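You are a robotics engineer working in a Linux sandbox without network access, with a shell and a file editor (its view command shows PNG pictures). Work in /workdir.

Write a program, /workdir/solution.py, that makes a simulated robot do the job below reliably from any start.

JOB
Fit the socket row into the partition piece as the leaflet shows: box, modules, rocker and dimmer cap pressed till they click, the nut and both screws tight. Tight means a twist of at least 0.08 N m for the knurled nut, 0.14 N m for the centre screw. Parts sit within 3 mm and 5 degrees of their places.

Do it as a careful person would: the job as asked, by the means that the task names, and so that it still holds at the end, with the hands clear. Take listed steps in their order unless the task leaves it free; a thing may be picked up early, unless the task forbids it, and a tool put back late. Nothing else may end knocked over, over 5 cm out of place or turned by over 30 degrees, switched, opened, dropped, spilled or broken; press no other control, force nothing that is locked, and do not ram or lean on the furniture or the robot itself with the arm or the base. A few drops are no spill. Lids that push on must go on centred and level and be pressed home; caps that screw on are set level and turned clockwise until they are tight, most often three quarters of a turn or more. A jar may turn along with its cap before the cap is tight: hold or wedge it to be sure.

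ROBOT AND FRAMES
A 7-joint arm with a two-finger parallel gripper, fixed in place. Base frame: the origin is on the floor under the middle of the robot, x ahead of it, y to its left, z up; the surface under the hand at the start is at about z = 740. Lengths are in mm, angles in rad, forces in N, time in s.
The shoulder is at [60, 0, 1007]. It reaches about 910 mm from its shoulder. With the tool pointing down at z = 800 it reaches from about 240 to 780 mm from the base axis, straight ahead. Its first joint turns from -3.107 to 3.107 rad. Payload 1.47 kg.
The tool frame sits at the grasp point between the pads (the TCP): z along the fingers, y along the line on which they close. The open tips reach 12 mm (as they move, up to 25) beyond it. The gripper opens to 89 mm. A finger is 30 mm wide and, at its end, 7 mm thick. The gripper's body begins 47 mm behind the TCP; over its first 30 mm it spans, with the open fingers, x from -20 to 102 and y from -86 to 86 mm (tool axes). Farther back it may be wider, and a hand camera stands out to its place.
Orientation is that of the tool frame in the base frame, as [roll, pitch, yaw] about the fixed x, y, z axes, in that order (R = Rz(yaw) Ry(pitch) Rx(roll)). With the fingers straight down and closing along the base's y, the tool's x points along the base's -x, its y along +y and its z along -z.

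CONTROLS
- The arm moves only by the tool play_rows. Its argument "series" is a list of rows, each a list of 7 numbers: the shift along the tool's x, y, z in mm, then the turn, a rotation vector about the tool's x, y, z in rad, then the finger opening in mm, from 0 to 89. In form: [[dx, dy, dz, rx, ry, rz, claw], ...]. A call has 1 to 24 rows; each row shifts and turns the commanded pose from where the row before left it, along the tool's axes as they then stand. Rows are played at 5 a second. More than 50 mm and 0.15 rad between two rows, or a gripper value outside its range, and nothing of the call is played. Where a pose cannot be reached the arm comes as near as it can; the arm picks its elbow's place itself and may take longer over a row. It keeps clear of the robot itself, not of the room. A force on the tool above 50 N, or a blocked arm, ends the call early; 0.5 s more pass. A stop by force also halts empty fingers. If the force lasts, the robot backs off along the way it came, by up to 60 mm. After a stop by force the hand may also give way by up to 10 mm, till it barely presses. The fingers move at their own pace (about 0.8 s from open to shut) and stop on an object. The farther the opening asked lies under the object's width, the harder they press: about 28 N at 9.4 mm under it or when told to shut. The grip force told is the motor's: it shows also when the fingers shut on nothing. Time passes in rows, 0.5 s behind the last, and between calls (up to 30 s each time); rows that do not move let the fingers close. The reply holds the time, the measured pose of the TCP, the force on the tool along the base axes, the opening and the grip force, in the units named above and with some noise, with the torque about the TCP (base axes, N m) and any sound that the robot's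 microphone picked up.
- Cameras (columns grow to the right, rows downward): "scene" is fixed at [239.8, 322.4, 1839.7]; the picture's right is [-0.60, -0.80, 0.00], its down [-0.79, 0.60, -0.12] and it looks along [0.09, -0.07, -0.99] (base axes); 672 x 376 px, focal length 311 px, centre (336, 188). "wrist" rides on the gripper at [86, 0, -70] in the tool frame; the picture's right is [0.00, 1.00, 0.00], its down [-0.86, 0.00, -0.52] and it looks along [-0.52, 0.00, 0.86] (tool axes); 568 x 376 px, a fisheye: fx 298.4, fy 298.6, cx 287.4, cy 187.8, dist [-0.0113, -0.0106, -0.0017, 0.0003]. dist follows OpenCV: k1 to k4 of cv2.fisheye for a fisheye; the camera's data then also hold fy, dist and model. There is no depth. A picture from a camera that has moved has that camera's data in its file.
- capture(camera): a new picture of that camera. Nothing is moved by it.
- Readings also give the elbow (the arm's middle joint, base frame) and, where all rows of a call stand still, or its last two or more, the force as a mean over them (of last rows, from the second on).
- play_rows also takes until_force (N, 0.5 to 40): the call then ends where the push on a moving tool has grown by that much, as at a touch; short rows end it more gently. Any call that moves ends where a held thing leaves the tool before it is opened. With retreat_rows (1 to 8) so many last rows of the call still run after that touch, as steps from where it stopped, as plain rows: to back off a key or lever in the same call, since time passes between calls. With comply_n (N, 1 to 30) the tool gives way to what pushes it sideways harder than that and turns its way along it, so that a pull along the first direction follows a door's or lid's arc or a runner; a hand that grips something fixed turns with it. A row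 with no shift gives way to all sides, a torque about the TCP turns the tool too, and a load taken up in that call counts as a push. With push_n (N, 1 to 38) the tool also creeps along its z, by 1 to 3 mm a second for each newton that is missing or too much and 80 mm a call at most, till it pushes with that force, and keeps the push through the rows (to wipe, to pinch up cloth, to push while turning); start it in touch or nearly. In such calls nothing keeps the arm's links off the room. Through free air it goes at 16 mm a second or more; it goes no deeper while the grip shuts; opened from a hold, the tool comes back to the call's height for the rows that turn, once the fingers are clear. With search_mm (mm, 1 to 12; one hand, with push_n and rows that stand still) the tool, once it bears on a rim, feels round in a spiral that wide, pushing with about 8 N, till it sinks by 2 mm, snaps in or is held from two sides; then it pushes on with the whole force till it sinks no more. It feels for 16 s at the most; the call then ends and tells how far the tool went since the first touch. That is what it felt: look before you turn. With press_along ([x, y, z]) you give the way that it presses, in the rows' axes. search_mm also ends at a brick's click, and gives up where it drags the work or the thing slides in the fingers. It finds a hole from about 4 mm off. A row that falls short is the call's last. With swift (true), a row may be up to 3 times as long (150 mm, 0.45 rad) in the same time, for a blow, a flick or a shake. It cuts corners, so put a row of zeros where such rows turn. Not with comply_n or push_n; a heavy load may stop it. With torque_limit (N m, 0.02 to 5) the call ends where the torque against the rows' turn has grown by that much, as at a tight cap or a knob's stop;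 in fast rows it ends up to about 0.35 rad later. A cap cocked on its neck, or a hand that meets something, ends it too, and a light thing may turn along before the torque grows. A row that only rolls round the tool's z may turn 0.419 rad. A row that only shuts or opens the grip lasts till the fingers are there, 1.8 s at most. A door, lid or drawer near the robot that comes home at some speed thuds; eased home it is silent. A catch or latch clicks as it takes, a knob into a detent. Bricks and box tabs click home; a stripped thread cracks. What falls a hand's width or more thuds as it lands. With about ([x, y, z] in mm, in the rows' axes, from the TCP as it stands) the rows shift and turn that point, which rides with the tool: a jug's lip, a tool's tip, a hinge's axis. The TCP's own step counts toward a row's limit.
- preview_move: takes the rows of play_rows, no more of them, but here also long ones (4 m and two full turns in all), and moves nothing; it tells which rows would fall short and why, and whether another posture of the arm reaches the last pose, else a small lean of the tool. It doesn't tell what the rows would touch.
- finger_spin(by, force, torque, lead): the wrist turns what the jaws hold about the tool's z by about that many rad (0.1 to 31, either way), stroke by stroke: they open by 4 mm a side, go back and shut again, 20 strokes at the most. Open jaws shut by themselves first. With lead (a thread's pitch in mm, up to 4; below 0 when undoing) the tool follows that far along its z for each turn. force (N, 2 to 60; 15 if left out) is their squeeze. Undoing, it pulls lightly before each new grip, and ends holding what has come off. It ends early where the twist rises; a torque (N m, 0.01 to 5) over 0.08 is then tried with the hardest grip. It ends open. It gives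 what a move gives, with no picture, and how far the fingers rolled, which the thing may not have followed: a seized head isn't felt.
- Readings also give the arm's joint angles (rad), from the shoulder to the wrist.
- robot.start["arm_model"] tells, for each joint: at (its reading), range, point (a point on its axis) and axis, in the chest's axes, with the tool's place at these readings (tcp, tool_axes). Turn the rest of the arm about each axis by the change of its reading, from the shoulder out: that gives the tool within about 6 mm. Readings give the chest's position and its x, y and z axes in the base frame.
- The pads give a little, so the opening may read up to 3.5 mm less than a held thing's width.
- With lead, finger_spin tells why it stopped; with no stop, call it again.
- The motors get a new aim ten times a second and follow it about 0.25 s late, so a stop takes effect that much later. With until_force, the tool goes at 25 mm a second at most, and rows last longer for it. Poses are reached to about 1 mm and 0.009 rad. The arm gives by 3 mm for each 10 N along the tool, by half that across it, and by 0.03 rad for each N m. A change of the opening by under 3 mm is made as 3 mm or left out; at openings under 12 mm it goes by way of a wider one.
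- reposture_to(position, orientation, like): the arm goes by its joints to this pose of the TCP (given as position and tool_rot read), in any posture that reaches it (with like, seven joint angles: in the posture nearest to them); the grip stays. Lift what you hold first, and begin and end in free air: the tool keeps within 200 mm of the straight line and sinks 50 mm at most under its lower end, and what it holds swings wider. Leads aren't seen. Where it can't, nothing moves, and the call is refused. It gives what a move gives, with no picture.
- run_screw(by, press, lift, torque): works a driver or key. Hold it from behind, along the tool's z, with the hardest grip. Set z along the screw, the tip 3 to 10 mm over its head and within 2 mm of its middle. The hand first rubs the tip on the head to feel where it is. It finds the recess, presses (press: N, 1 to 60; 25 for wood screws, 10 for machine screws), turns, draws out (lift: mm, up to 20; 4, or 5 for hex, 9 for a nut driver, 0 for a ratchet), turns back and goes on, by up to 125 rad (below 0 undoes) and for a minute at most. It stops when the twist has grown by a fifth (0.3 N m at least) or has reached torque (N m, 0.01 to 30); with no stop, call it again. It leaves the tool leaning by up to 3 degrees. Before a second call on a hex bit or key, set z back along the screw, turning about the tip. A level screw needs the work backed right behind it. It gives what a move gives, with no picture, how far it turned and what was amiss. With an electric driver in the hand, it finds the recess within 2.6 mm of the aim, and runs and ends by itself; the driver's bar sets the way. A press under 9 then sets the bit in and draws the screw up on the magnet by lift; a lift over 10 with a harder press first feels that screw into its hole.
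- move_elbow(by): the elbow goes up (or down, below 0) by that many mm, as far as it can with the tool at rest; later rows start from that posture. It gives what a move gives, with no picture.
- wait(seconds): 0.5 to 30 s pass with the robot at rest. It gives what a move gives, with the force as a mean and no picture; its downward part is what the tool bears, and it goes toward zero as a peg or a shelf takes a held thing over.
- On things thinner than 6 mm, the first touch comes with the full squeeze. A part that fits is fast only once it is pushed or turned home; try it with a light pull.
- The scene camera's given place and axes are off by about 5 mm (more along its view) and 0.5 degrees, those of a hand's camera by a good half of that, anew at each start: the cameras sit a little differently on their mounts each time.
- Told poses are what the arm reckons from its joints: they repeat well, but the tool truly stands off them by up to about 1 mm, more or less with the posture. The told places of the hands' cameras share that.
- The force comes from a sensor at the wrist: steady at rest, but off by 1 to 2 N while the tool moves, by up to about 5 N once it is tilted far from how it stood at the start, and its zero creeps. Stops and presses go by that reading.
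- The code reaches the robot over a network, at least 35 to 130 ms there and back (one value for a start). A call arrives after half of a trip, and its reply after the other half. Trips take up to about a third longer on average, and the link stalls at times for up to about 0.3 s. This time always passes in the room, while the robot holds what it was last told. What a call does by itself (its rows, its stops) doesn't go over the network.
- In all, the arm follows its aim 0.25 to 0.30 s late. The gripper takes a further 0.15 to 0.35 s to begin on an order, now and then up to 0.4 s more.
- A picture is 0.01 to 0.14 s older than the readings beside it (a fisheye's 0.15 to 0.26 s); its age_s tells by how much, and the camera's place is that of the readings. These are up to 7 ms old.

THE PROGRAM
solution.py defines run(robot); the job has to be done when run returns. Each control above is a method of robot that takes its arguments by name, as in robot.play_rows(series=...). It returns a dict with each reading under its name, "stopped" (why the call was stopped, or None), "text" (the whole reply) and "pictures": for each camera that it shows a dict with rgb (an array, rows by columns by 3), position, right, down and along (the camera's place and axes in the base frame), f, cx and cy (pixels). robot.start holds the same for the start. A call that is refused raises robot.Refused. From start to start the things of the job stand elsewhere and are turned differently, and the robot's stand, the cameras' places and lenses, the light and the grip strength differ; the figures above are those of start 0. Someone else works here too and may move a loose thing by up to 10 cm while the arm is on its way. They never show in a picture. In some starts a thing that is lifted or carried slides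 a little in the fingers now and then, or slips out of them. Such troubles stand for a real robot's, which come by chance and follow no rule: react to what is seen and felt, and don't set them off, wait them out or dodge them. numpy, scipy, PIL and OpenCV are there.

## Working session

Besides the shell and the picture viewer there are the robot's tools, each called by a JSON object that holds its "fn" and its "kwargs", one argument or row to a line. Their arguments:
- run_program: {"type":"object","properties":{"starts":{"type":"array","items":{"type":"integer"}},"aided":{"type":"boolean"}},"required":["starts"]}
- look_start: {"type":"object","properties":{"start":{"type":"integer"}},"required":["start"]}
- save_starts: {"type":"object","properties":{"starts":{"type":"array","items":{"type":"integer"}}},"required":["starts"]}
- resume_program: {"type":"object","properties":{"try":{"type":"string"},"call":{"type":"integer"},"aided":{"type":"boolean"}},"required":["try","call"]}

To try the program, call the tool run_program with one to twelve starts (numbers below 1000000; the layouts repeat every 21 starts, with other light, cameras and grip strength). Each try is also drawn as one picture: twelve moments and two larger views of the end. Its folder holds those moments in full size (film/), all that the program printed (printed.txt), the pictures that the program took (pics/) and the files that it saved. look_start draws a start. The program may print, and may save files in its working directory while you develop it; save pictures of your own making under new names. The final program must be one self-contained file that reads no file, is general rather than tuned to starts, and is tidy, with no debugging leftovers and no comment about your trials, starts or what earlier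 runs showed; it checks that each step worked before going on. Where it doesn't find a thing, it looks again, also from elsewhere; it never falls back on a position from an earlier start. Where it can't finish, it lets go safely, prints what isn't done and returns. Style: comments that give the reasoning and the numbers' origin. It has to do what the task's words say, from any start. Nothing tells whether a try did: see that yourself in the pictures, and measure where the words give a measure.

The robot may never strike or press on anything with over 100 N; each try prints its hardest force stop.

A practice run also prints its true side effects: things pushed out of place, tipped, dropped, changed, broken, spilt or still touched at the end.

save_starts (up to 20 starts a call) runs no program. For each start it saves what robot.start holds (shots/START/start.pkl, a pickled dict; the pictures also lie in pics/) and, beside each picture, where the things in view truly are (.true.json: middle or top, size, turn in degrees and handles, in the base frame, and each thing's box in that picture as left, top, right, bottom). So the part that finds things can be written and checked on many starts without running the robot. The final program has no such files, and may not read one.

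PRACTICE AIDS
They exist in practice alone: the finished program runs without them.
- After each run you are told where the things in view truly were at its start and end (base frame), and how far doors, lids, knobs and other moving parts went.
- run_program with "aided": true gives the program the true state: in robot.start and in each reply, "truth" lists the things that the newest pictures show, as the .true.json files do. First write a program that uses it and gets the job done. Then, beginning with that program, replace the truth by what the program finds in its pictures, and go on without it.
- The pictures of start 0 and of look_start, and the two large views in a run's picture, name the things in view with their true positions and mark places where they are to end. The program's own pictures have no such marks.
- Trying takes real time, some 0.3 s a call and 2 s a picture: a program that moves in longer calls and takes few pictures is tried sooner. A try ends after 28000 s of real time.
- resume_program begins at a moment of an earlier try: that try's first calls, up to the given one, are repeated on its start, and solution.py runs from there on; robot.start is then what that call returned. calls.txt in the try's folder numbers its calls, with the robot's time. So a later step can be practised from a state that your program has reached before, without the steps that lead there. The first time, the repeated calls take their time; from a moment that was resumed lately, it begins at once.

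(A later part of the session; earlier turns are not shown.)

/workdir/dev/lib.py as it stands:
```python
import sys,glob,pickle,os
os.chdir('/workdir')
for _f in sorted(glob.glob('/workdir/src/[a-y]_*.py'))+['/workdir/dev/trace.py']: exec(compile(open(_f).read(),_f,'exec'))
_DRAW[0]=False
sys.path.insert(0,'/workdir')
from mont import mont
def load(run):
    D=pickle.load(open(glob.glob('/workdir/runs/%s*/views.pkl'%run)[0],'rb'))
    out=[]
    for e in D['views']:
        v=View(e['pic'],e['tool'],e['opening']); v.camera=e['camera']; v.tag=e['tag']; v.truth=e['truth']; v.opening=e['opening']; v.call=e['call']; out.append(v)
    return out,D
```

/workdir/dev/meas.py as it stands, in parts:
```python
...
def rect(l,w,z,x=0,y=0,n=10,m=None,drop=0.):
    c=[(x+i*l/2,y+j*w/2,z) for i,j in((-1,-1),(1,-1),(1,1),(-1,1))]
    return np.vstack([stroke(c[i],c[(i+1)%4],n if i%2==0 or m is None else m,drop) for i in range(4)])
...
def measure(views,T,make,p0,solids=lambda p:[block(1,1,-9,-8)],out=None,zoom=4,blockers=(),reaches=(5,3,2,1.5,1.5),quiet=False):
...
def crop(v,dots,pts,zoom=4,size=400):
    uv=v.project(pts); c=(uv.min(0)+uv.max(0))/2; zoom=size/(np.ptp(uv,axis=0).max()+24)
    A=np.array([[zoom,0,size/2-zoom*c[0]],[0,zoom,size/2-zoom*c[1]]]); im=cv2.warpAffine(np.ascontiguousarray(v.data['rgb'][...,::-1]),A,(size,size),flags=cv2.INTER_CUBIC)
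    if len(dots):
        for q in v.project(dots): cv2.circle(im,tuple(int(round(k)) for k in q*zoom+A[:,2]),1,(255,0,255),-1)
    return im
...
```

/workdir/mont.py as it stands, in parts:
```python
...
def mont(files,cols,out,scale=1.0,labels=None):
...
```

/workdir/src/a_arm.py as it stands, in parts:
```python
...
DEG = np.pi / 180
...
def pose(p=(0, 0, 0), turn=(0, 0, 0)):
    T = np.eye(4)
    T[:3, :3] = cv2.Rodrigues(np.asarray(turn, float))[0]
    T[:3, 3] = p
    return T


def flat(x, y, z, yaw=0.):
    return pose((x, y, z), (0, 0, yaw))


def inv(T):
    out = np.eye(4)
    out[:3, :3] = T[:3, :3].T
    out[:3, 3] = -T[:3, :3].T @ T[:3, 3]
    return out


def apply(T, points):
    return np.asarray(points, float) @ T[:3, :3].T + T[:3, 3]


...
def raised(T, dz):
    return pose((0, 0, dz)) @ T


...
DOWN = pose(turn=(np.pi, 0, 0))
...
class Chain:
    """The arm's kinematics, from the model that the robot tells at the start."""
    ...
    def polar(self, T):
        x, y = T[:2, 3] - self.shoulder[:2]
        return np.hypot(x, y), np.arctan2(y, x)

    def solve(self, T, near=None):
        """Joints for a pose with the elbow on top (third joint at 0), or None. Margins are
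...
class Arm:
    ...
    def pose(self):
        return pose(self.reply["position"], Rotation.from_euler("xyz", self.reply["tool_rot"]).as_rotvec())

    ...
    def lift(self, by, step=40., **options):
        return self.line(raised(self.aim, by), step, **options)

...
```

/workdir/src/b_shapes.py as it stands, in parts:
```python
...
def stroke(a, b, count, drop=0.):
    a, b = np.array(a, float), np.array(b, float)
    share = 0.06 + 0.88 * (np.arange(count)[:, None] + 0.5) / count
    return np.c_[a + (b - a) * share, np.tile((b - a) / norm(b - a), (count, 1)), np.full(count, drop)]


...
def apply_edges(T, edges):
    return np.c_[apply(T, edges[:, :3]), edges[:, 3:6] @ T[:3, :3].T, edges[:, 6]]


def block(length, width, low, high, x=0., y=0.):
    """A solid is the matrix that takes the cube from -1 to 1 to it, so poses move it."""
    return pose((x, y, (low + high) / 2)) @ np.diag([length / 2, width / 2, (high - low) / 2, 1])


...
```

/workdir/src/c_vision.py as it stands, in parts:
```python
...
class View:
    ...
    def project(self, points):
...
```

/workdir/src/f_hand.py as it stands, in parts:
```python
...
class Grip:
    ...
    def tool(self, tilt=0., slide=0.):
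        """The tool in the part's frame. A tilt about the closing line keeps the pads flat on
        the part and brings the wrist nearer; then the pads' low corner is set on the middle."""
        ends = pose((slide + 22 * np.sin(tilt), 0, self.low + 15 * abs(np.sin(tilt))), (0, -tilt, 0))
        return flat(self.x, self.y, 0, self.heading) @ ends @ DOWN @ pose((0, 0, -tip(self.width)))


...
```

```bash
cd /workdir; cut -c1-200 runs/030*/trace.txt | grep -E '^ ?[a-z=]|heard|stopped' | tail -65; cd dev; python -c "
from meas import *
Vs,D=load('030')
for v in Vs: print([(t['name'][-8:],t['centre'],t.get('tilt')) for t in v.truth if 'centre screw' in t['name'] or 'electric' in t['name']])
mont([np.ascontiguousarray(v.data['rgb'][...,::-1]) for v in Vs[:6]],3,'v/a.png')"
```

```text
width 42.0 [-0.1  0.2  0.3] [-0.03, 0.01, -0.04]
weight [ 0.1  0.3 -3. ] [-0.04, 0.04, -0.06]
== saved driver at call 469
over [0.46 0.76 3.01] [ 0.1  0.3 -2.6] [-0.03, -0.03, 0.03] yaw -0.0 False
  #475 rows13 {'until_force': 3} t 858.6 [497.5, -2.7, 1016.8] F [0.2, 0.7, -2.0] w 42.0 28.1 j3 -0.01 stopped in row 10: FORCE
touch [ 0.92 -0.12 -2.5 ] [ 0.2  0.7 -2. ] [0.03, 0.02, 0.03] yaw -0.1 False
 push [ 1.02  0.07 -4.49] [-0.7  0.6  7.7] [0.03, 0.25, 0.04] yaw 0.0 False
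  #477 rows8 {'push_n': 13, 'press_along': [0.5286420460643921, -0.003049598953667851, 0.8488393764894951]} t 863.1 [498.2, -2.1, 1013.4] F [-1.4, 0.0, 9.3] w 42.0 27.8 j3 -0.01  | heard: click
 push [ 0.93 -0.03 -5.89] [-1.4  0.   9.3] [-0.08, 0.28, 0.8] yaw 1.4 True
 relaxed [ 0.82  0.52 -5.69] [ 0.9  1.4 -4.7] [0.15, -0.07, 0.78] yaw 1.3 True
 unwound [ 1.    0.18 -5.8 ] [ 0.5  1.5 -3.5] [0.17, -0.1, 0.21] yaw 3.7 True
 unwound [ 1.    0.02 -5.8 ] [ 0.6  1.5 -3.5] [0.21, -0.11, 0.07] yaw 4.5 True
 unwound [ 0.73  0.28 -5.8 ] [ 0.4  1.4 -3.6] [0.22, -0.1, 0.06] yaw 4.9 True
 unwound [ 0.83  0.28 -5.8 ] [ 0.5  1.4 -3.6] [0.21, -0.09, 0.06] yaw 4.9 True
 unwound [ 0.77  0.14 -5.7 ] [ 0.8  2.2 -3.6] [0.32, -0.13, 0.04] yaw 5.5 True
lifted [-1.56  0.15  9.8 ] [ 0.3  0.1 -3.2] [0.0, 0.02, 0.0] yaw 5.5 True
over [1.17 0.35 3.9 ] [ 0.   0.3 -2.9] [-0.02, -0.03, 0.03] yaw 0.1 True
  #494 rows12 {'until_force': 3} t 882.9 [497.1, -72.5, 1016.7] F [0.3, 0.1, -2.6] w 42.0 27.6 j3 -0.06 stopped in row 10: FORCE
touch [ 0.94 -0.44 -2.6 ] [ 0.3  0.1 -2.6] [-0.04, -0.09, 0.01] yaw 0.1 False
 push [ 0.87 -0.37 -4.29] [-0.8  0.3  7.7] [0.02, 0.2, 0.02] yaw 0.1 False
  #496 rows8 {'push_n': 13, 'press_along': [0.5286420460643921, -0.003049598953667851, 0.8488393764894951]} t 887.4 [497.5, -72.6, 1013.6] F [-0.6, 0.3, 8.6] w 42.0 27.8 j3 -0.05  | heard: click
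 push [ 0.78 -0.26 -5.7 ] [-0.6  0.3  8.6] [-0.05, 0.22, 0.79] yaw 1.4 True
 relaxed [ 0.83 -0.43 -5.61] [ 0.7  0.  -4.2] [-0.06, -0.1, 0.77] yaw 1.3 True
 unwound [ 0.62 -0.23 -5.61] [ 0.9 -0.1 -3.9] [-0.1, -0.15, 0.2] yaw 3.7 True
 unwound [ 0.74 -0.21 -5.81] [ 0.6  0.1 -4. ] [-0.05, -0.18, 0.07] yaw 4.5 True
 unwound [ 0.64 -0.21 -5.81] [ 0.5  0.  -3.9] [-0.05, -0.18, 0.07] yaw 4.5 True
 unwound [ 0.61 -0.32 -5.71] [ 1.1 -0.1 -3.8] [-0.08, -0.25, 0.05] yaw 5.2 True
 unwound [ 0.61 -0.32 -5.71] [ 1.1  0.  -3.9] [-0.09, -0.24, 0.06] yaw 5.2 True
 unwound [ 0.86 -0.02 -5.5 ] [ 1.2  0.  -3.5] [-0.09, -0.24, 0.04] yaw 5.6 True
lifted [1.85 0.5  9.4 ] [ 0.1  0.4 -3.1] [-0.03, -0.01, 0.01] yaw 5.6 True
over [-0.14  3.83  5.  ] [ 0.1  0.1 -2.8] [0.0, -0.02, 0.01] yaw -0.1 True
  #511 rows13 {'until_force': 3} t 905.4 [493.6, -73.4, 1016.8] F [-0.2, -0.1, -2.7] w 42.0 27.8 j3 -0.06 stopped in row 10: FORCE
touch [ 0.35  3.64 -2.5 ] [-0.2 -0.1 -2.7] [0.02, -0.07, -0.01] yaw 0.0 False
 push [-0.27  2.84 -2.7 ] [-0.8  0.3  9.3] [-0.04, 0.18, 0.02] yaw -0.1 False
 push [ 0.    2.83 -2.7 ] [-1.   0.3  9.5] [-0.01, 0.23, 0.01] yaw -0.1 False
 push [ 0.17  2.83 -2.69] [-0.7  0.4  9.6] [0.01, 0.18, 0.01] yaw -0.1 False
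 push [-0.17  2.84 -2.7 ] [-1.   0.5  9.7] [0.0, 0.25, 0.01] yaw -0.1 False
 push [ 0.1   3.23 -2.7 ] [-0.7  0.5  9.3] [0.03, 0.18, 0.01] yaw -0.1 False
 relaxed [ 0.56  4.23 -0.59] [ 0.2  0.1 -2.8] [0.0, 0.0, 0.01] yaw -0.1 False
lifted [ 0.36  2.74 14.5 ] [ 0.3 -0.1 -3. ] [0.02, 0.02, -0.01] yaw 0.0 False
over [-2.73  0.42  5.  ] [ 0.   0.4 -2.7] [-0.04, -0.04, 0.02] yaw -0.1 False
  #524 rows12 {'until_force': 3} t 926.5 [496.7, -76.9, 1016.4] F [0.4, 0.4, -2.7] w 42.0 27.7 j3 -0.06 stopped in row 10: FORCE
touch [-3.13  0.52 -2.9 ] [ 0.4  0.4 -2.7] [-0.04, 0.01, 0.02] yaw 0.0 False
 push [-4.39  4.01 -7.62] [-2.5 -0.2 10.8] [-0.15, 0.59, 0.01] yaw -0.1 False
 push [ 6.33 -1.3  -7.51] [-0.5  4.7  9.1] [0.79, 0.04, 0.03] yaw 0.1 False
 push [-5.81 -3.98 -7.81] [ 0.2 -0.4  9.2] [-0.13, -0.12, 0.05] yaw 0.0 False
 push [-4.82 -3.58 -7.91] [ 1.  -0.5  8.8] [-0.19, -0.04, 0.06] yaw 0.0 False
 push [-5.18 -3.59 -7.91] [1.5 0.  6.5] [-0.29, -0.07, 0.05] yaw 0.1 False
  #532 rows2  t 939.7 [497.4, -77.6, 1012.8] F [1.1, -2.0, -3.1] w 42.0 28.1 j3 -0.06 heard: pop
 relaxed [-6.45 -1.12 -6.49] [ 1.1 -2.  -3.1] [-0.45, -0.21, 0.01] yaw -0.0 False
  #533 rows11 {'until_force': 5} t 942.6 [497.4, -76.6, 1029.0] F [0.2, 0.2, -2.7] w 42.0 28.3 j3 -0.06 heard: snap
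lifted [-2.83 -0.37  9.7 ] [ 0.2  0.2 -2.7] [-0.01, -0.03, 0.0] yaw -0.1 False
[('ewdriver', [595.0, 329.0, 899.0], 0), ('er shaft', [595.0, 330.0, 795.0], None)]
[('ewdriver', [595.0, 329.0, 899.0], 0), ('er shaft', [595.0, 330.0, 795.0], None)]
[('ewdriver', [595.0, 329.0, 899.0], 0), ('er shaft', [595.0, 330.0, 795.0], None)]
[('ewdriver', [594.0, 329.0, 979.0], 0), ('er shaft', [594.0, 329.0, 875.0], None)]
[('re screw', [495.0, -3.0, 819.0], 0), ('re screw', [495.0, -74.0, 819.0], 0), ('ewdriver', [495.0, -3.0, 1009.0], 0), ('er shaft', [494.0, -4.0, 905.0], None)]
[('re screw', [495.0, -4.0, 816.0], 0), ('re screw', [495.0, -74.0, 819.0], 0), ('ewdriver', [496.0, -3.0, 974.0], 0), ('er shaft', [495.0, -3.0, 870.0], None)]
[('re screw', [495.0, -4.0, 816.0], 0), ('re screw', [495.0, -74.0, 819.0], 0), ('ewdriver', [495.0, -4.0, 989.0], 1), ('er shaft', [495.0, -6.0, 885.0], None)]
[('re screw', [495.0, -4.0, 816.0], 0), ('re screw', [495.0, -74.0, 819.0], 0), ('ewdriver', [495.0, -73.0, 1010.0], 0), ('er shaft', [495.0, -74.0, 906.0], None)]
[('re screw', [495.0, -4.0, 816.0], 0), ('re screw', [495.0, -75.0, 816.0], 1), ('ewdriver', [495.0, -73.0, 974.0], 1), ('er shaft', [495.0, -74.0, 870.0], None)]
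[('re screw', [495.0, -4.0, 816.0], 0), ('re screw', [495.0, -74.0, 816.0], 0), ('ewdriver', [494.0, -72.0, 989.0], 0), ('er shaft', [494.0, -73.0, 885.0], None)]
[('re screw', [495.0, -4.0, 816.0], 0), ('re screw', [495.0, -74.0, 816.0], 0), ('ewdriver', [492.0, -74.0, 977.0], 1), ('er shaft', [492.0, -75.0, 873.0], None)]
[('re screw', [495.0, -4.0, 816.0], 0), ('re screw', [495.0, -74.0, 816.0], 0), ('ewdriver', [492.0, -74.0, 994.0], 0), ('er shaft', [492.0, -75.0, 890.0], None)]
[('re screw', [495.0, -4.0, 816.0], 0), ('re screw', [495.0, -74.0, 816.0], 0), ('ewdriver', [496.0, -78.0, 972.0], 1), ('er shaft', [498.0, -80.0, 868.0], None)]
[('re screw', [495.0, -4.0, 816.0], 0), ('re screw', [495.0, -74.0, 816.0], 0), ('ewdriver', [495.0, -77.0, 989.0], 1), ('er shaft', [496.0, -77.0, 885.0], None)]
```

View /workdir/v/a.png

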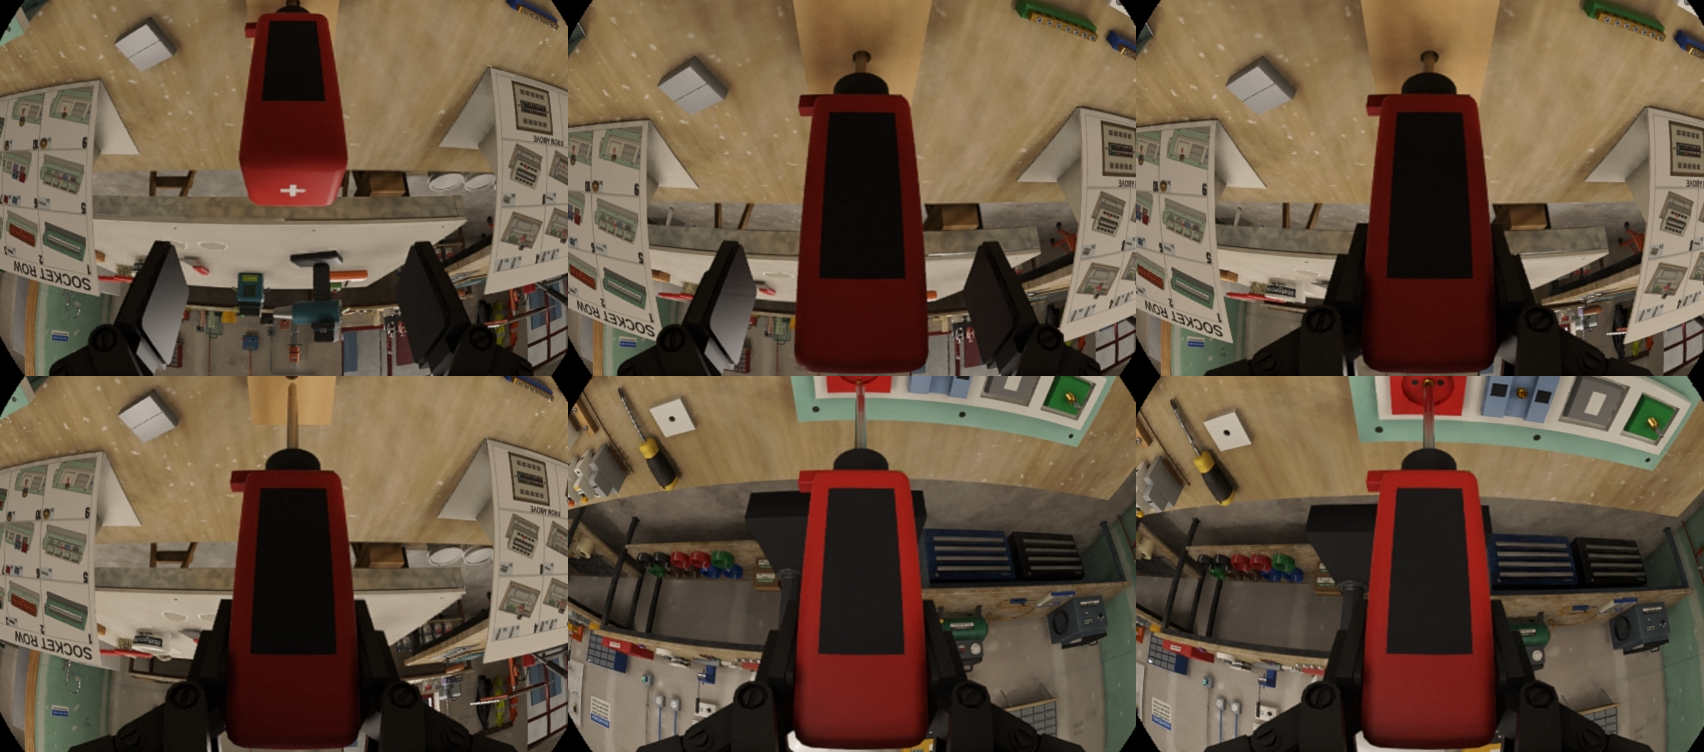

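```bash
cd /workdir
cd dev; cat > c14.py <<'E'
from meas import *
PP=pickle.load(open('dev/part.pkl','rb'))
for s in range(20):
    ch=Chain(pickle.load(open('shots/%d/start.pkl'%s,'rb'))); x=PP[s]; P=flat(x[0],x[1],740,x[3]/100); D=P@pose((-440,100,0)); row=[]
    for tw in (0,10):
      for h in (190,200):
        for t in range(0,60,2):
            T=D@flat(0,0,h,(-90+tw)*DEG)@pose(turn=(0,t*DEG,0))@DOWN@pose((0,0,-4))
            qs=[ch.solve(raised(T,r)) for r in (0,74)]
            if all(q is not None for q in qs): row.append((t,round(float(qs[1][6]),2))); break
        else: row.append(None)
    print(s,'%.0f'%ch.polar(D)[0],row)
E
python c14.py
```

```text
0 753 [(22, -2.51), (22, -2.52), (20, -2.73), (20, -2.73)]
1 686 [(6, -2.44), (8, -2.43), (6, -2.62), (6, -2.62)]
2 687 [(6, -2.44), (8, -2.43), (6, -2.62), (6, -2.62)]
3 765 [(28, -2.29), (28, -2.3), (24, -2.53), (26, -2.51)]
4 752 [(22, -2.51), (22, -2.52), (20, -2.73), (20, -2.73)]
5 736 [(18, -2.44), (20, -2.42), (16, -2.64), (18, -2.63)]
6 719 [(16, -2.32), (16, -2.32), (14, -2.52), (14, -2.53)]
7 659 [(0, -2.52), (0, -2.52), (0, -2.69), (0, -2.69)]
8 705 [(10, -2.43), (12, -2.41), (10, -2.61), (10, -2.61)]
9 656 [(0, -2.52), (0, -2.52), (0, -2.7), (0, -2.7)]
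10 628 [(0, -2.59), (0, -2.59), (0, -2.76), (0, -2.76)]
11 738 [(18, -2.44), (20, -2.42), (18, -2.62), (18, -2.63)]
12 737 [(18, -2.44), (20, -2.42), (16, -2.65), (18, -2.63)]
13 779 [(30, -2.37), (30, -2.38), (26, -2.63), (28, -2.61)]
14 657 [(0, -2.53), (0, -2.53), (0, -2.7), (0, -2.7)]
15 729 [(16, -2.61), (16, -2.62), (14, -2.82), (14, -2.82)]
16 688 [(6, -2.44), (8, -2.43), (6, -2.62), (6, -2.62)]
17 735 [(18, -2.43), (20, -2.42), (16, -2.64), (18, -2.63)]
18 676 [(4, -2.51), (4, -2.51), (4, -2.69), (4, -2.69)]
19 751 [(22, -2.51), (22, -2.52), (20, -2.73), (20, -2.73)]
```

```bash
cd /workdir/dev; cat > m5.py <<'E'
from meas import *
A,_=load('029'); B,_=load('030'); st=pickle.load(open(glob.glob('runs/028*/state_screw_1.pkl')[0],'rb'))[0]; D=st['at']['driver']
def upright(w,z0,z1,y,n=16):
    c=[(-w/2,y,z0),(w/2,y,z0),(w/2,y,z1),(-w/2,y,z1)]
    return np.vstack([stroke(c[i],c[(i+1)%4],8 if i%2==0 else n) for i in range(4)])
out=[]
def make(w,z0,z1,y,a,b,zt): return [upright(w,z0,z1,s*y) for s in(-1,1)]+[rect(a,b,zt,n=3,m=1)[[0,2,6,4]],rect(b,a,zt,n=1,m=3)[[1,3,5,7]]]
T,p=measure([A[0],A[1],A[2],A[3],B[0],B[1]],D,make,dict(w=28,z0=112,z1=182,y=21.2,a=12,b=2.4,zt=226),solids=lambda p:[block(41,41,92,225.5)],out=out,reaches=(12,8,5,3,2,1.5))
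print(inv(D)@T)
for v in (B[3],A[4]):
    tool0=(B[2] if v is B[3] else A[3]).tool; G=v.tool@inv(tool0)@T
    pts=apply(G,[(0,0,z) for z in (6,16,70,80,92)]+[(s*21,y,z) for s in(-1,1) for y in(-17,17) for z in(96,222)]+[(s*3,0,z) for s in(-1,1) for z in (30,50)])
    out.append(crop(v,pts,pts[:5]))
mont(out,4,'v/a.png')
E
python m5.py
```

```text
{'w': 26.96, 'z0': 111.91, 'z1': 222.38, 'y': 21.18, 'a': 12.61, 'b': 2.8, 'zt': 225.62} miss 0.32 149 [594.28 329.41 740.  ] -90.2
[[ 1.    0.    0.   -0.69]
 [-0.    1.    0.   -0.38]
 [ 0.    0.    1.    0.  ]
 [ 0.    0.    0.    1.  ]]
```

View /workdir/v/a.png

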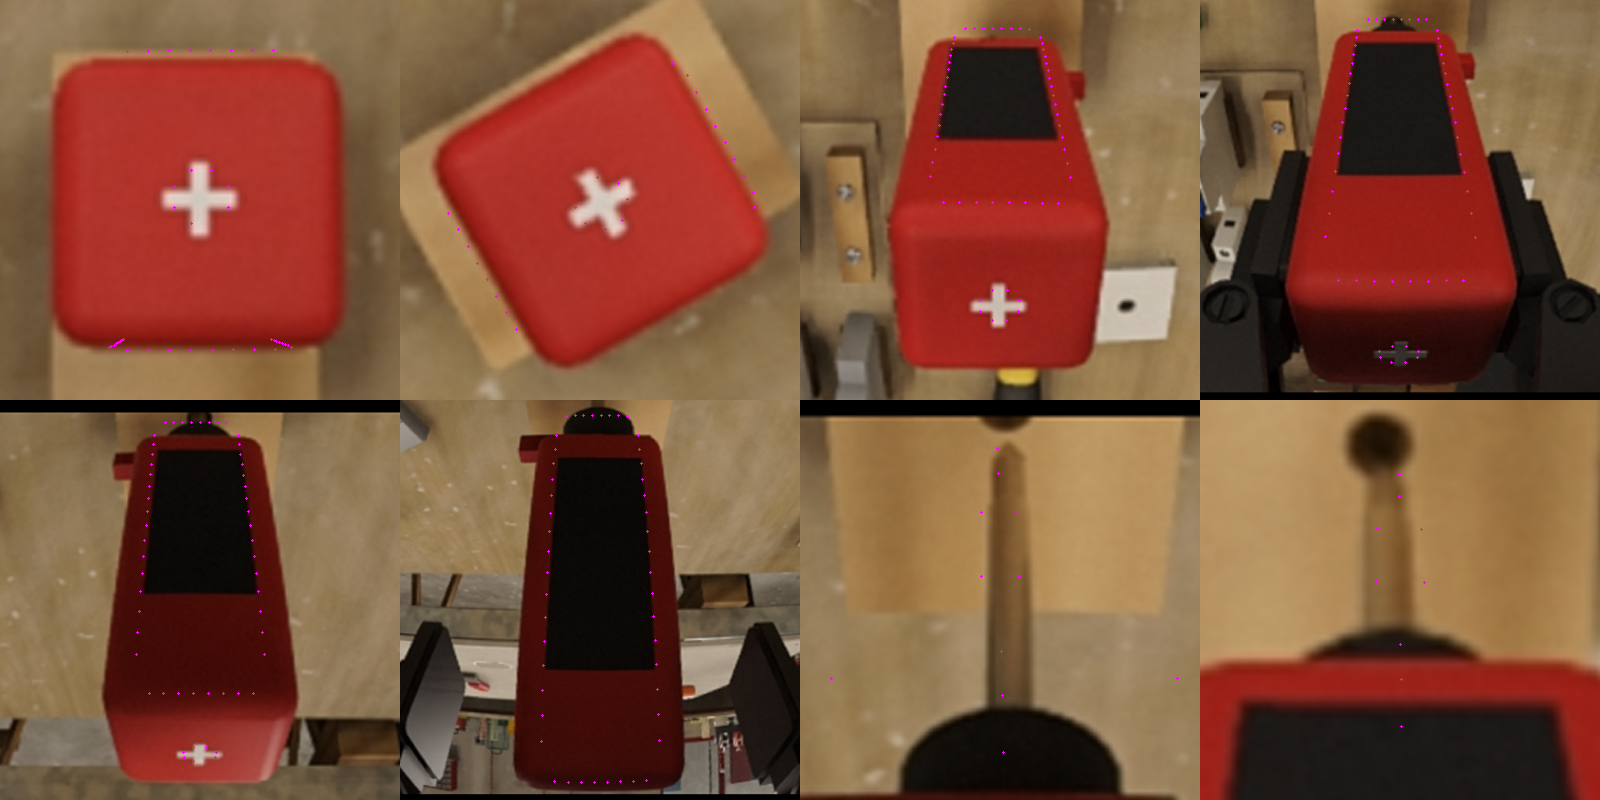

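```bash
cd /workdir/dev; cat > m5.py <<'E'
from meas import *
A,_=load('029'); B,_=load('030'); st=pickle.load(open(glob.glob('runs/028*/state_screw_1.pkl')[0],'rb'))[0]; D=st['at']['driver']
for z in range(100,226,10): print(z,B[1].project(apply(D,[(0,-21,z)]))[0],end=' ')
def upright(w,z0,z1,y,n=16):
    c=[(-w/2,y,z0),(w/2,y,z0),(w/2,y,z1),(-w/2,y,z1)]
    return np.vstack([stroke(c[i],c[(i+1)%4],8 if i%2==0 else n) for i in range(4)])
out=[]
def make(w,z0,z1,y,a,b,zt,rx,ry,sd):
    E=[upright(w,z0,z1,s*y) for s in(-1,1)]+[stroke((s*b/2,t*2,zt),(s*b/2,t*a/2,zt),2) for s in(-1,1) for t in(-1,1)]+[stroke((t*2,s*b/2,zt),(t*a/2,s*b/2,zt),2) for s in(-1,1) for t in(-1,1)]
    E+=[stroke((s*sd/2,0,72),(s*sd/2,0,84),5) for s in(-1,1)]
    return [apply_edges(pose((0,0,200),(rx/200,ry/200,0))@pose((0,0,-200)),np.vstack(E))]
T,p=measure([A[0],A[1],A[2],A[3],B[0],B[1]],D,make,dict(w=26,z0=130,z1=196,y=21.2,a=12,b=2.4,zt=226,rx=0,ry=0,sd=5),solids=lambda p:[block(40,40,116,225.3)],out=out,reaches=(12,8,5,3,2,1.5))
print(inv(D)@T)
T=T@pose((0,0,200),(p['rx']/200,p['ry']/200,0))@pose((0,0,-200))
for v in (B[3],A[4]):
    tool0=(B[1] if v is B[3] else A[3]).tool; G=v.tool@inv(tool0)@T
    pts=apply(G,[(0,0,z) for z in (6,16,70,80,92)]+[(s*2.5,0,z) for s in(-1,1) for z in (30,50)])
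    out.append(crop(v,pts,pts[:5]))
mont(out,4,'v/a.png')
E
python m5.py
```

```text
100 [289.4   63.04] 110 [289.56  77.  ] 120 [289.73  92.61] 130 [289.92 110.08] 140 [290.11 129.59] 150 [290.32 151.34] 160 [290.54 175.42] 170 [290.76 201.88] 180 [290.98 230.57] 190 [291.19 261.19] 200 [291.39 293.2 ] 210 [291.56 325.88] 220 [291.7  358.36] {'w': 25.87, 'z0': 131.75, 'z1': 195.65, 'y': 21.5, 'a': 9.0, 'b': 2.68, 'zt': 225.58, 'rx': 0.04, 'ry': 1.54, 'sd': 6.07} miss 0.23 318 [594.11 329.57 740.  ] -90.1
[[ 1.    0.    0.   -0.84]
 [-0.    1.    0.   -0.54]
 [ 0.    0.    1.    0.  ]
 [ 0.    0.    0.    1.  ]]
```

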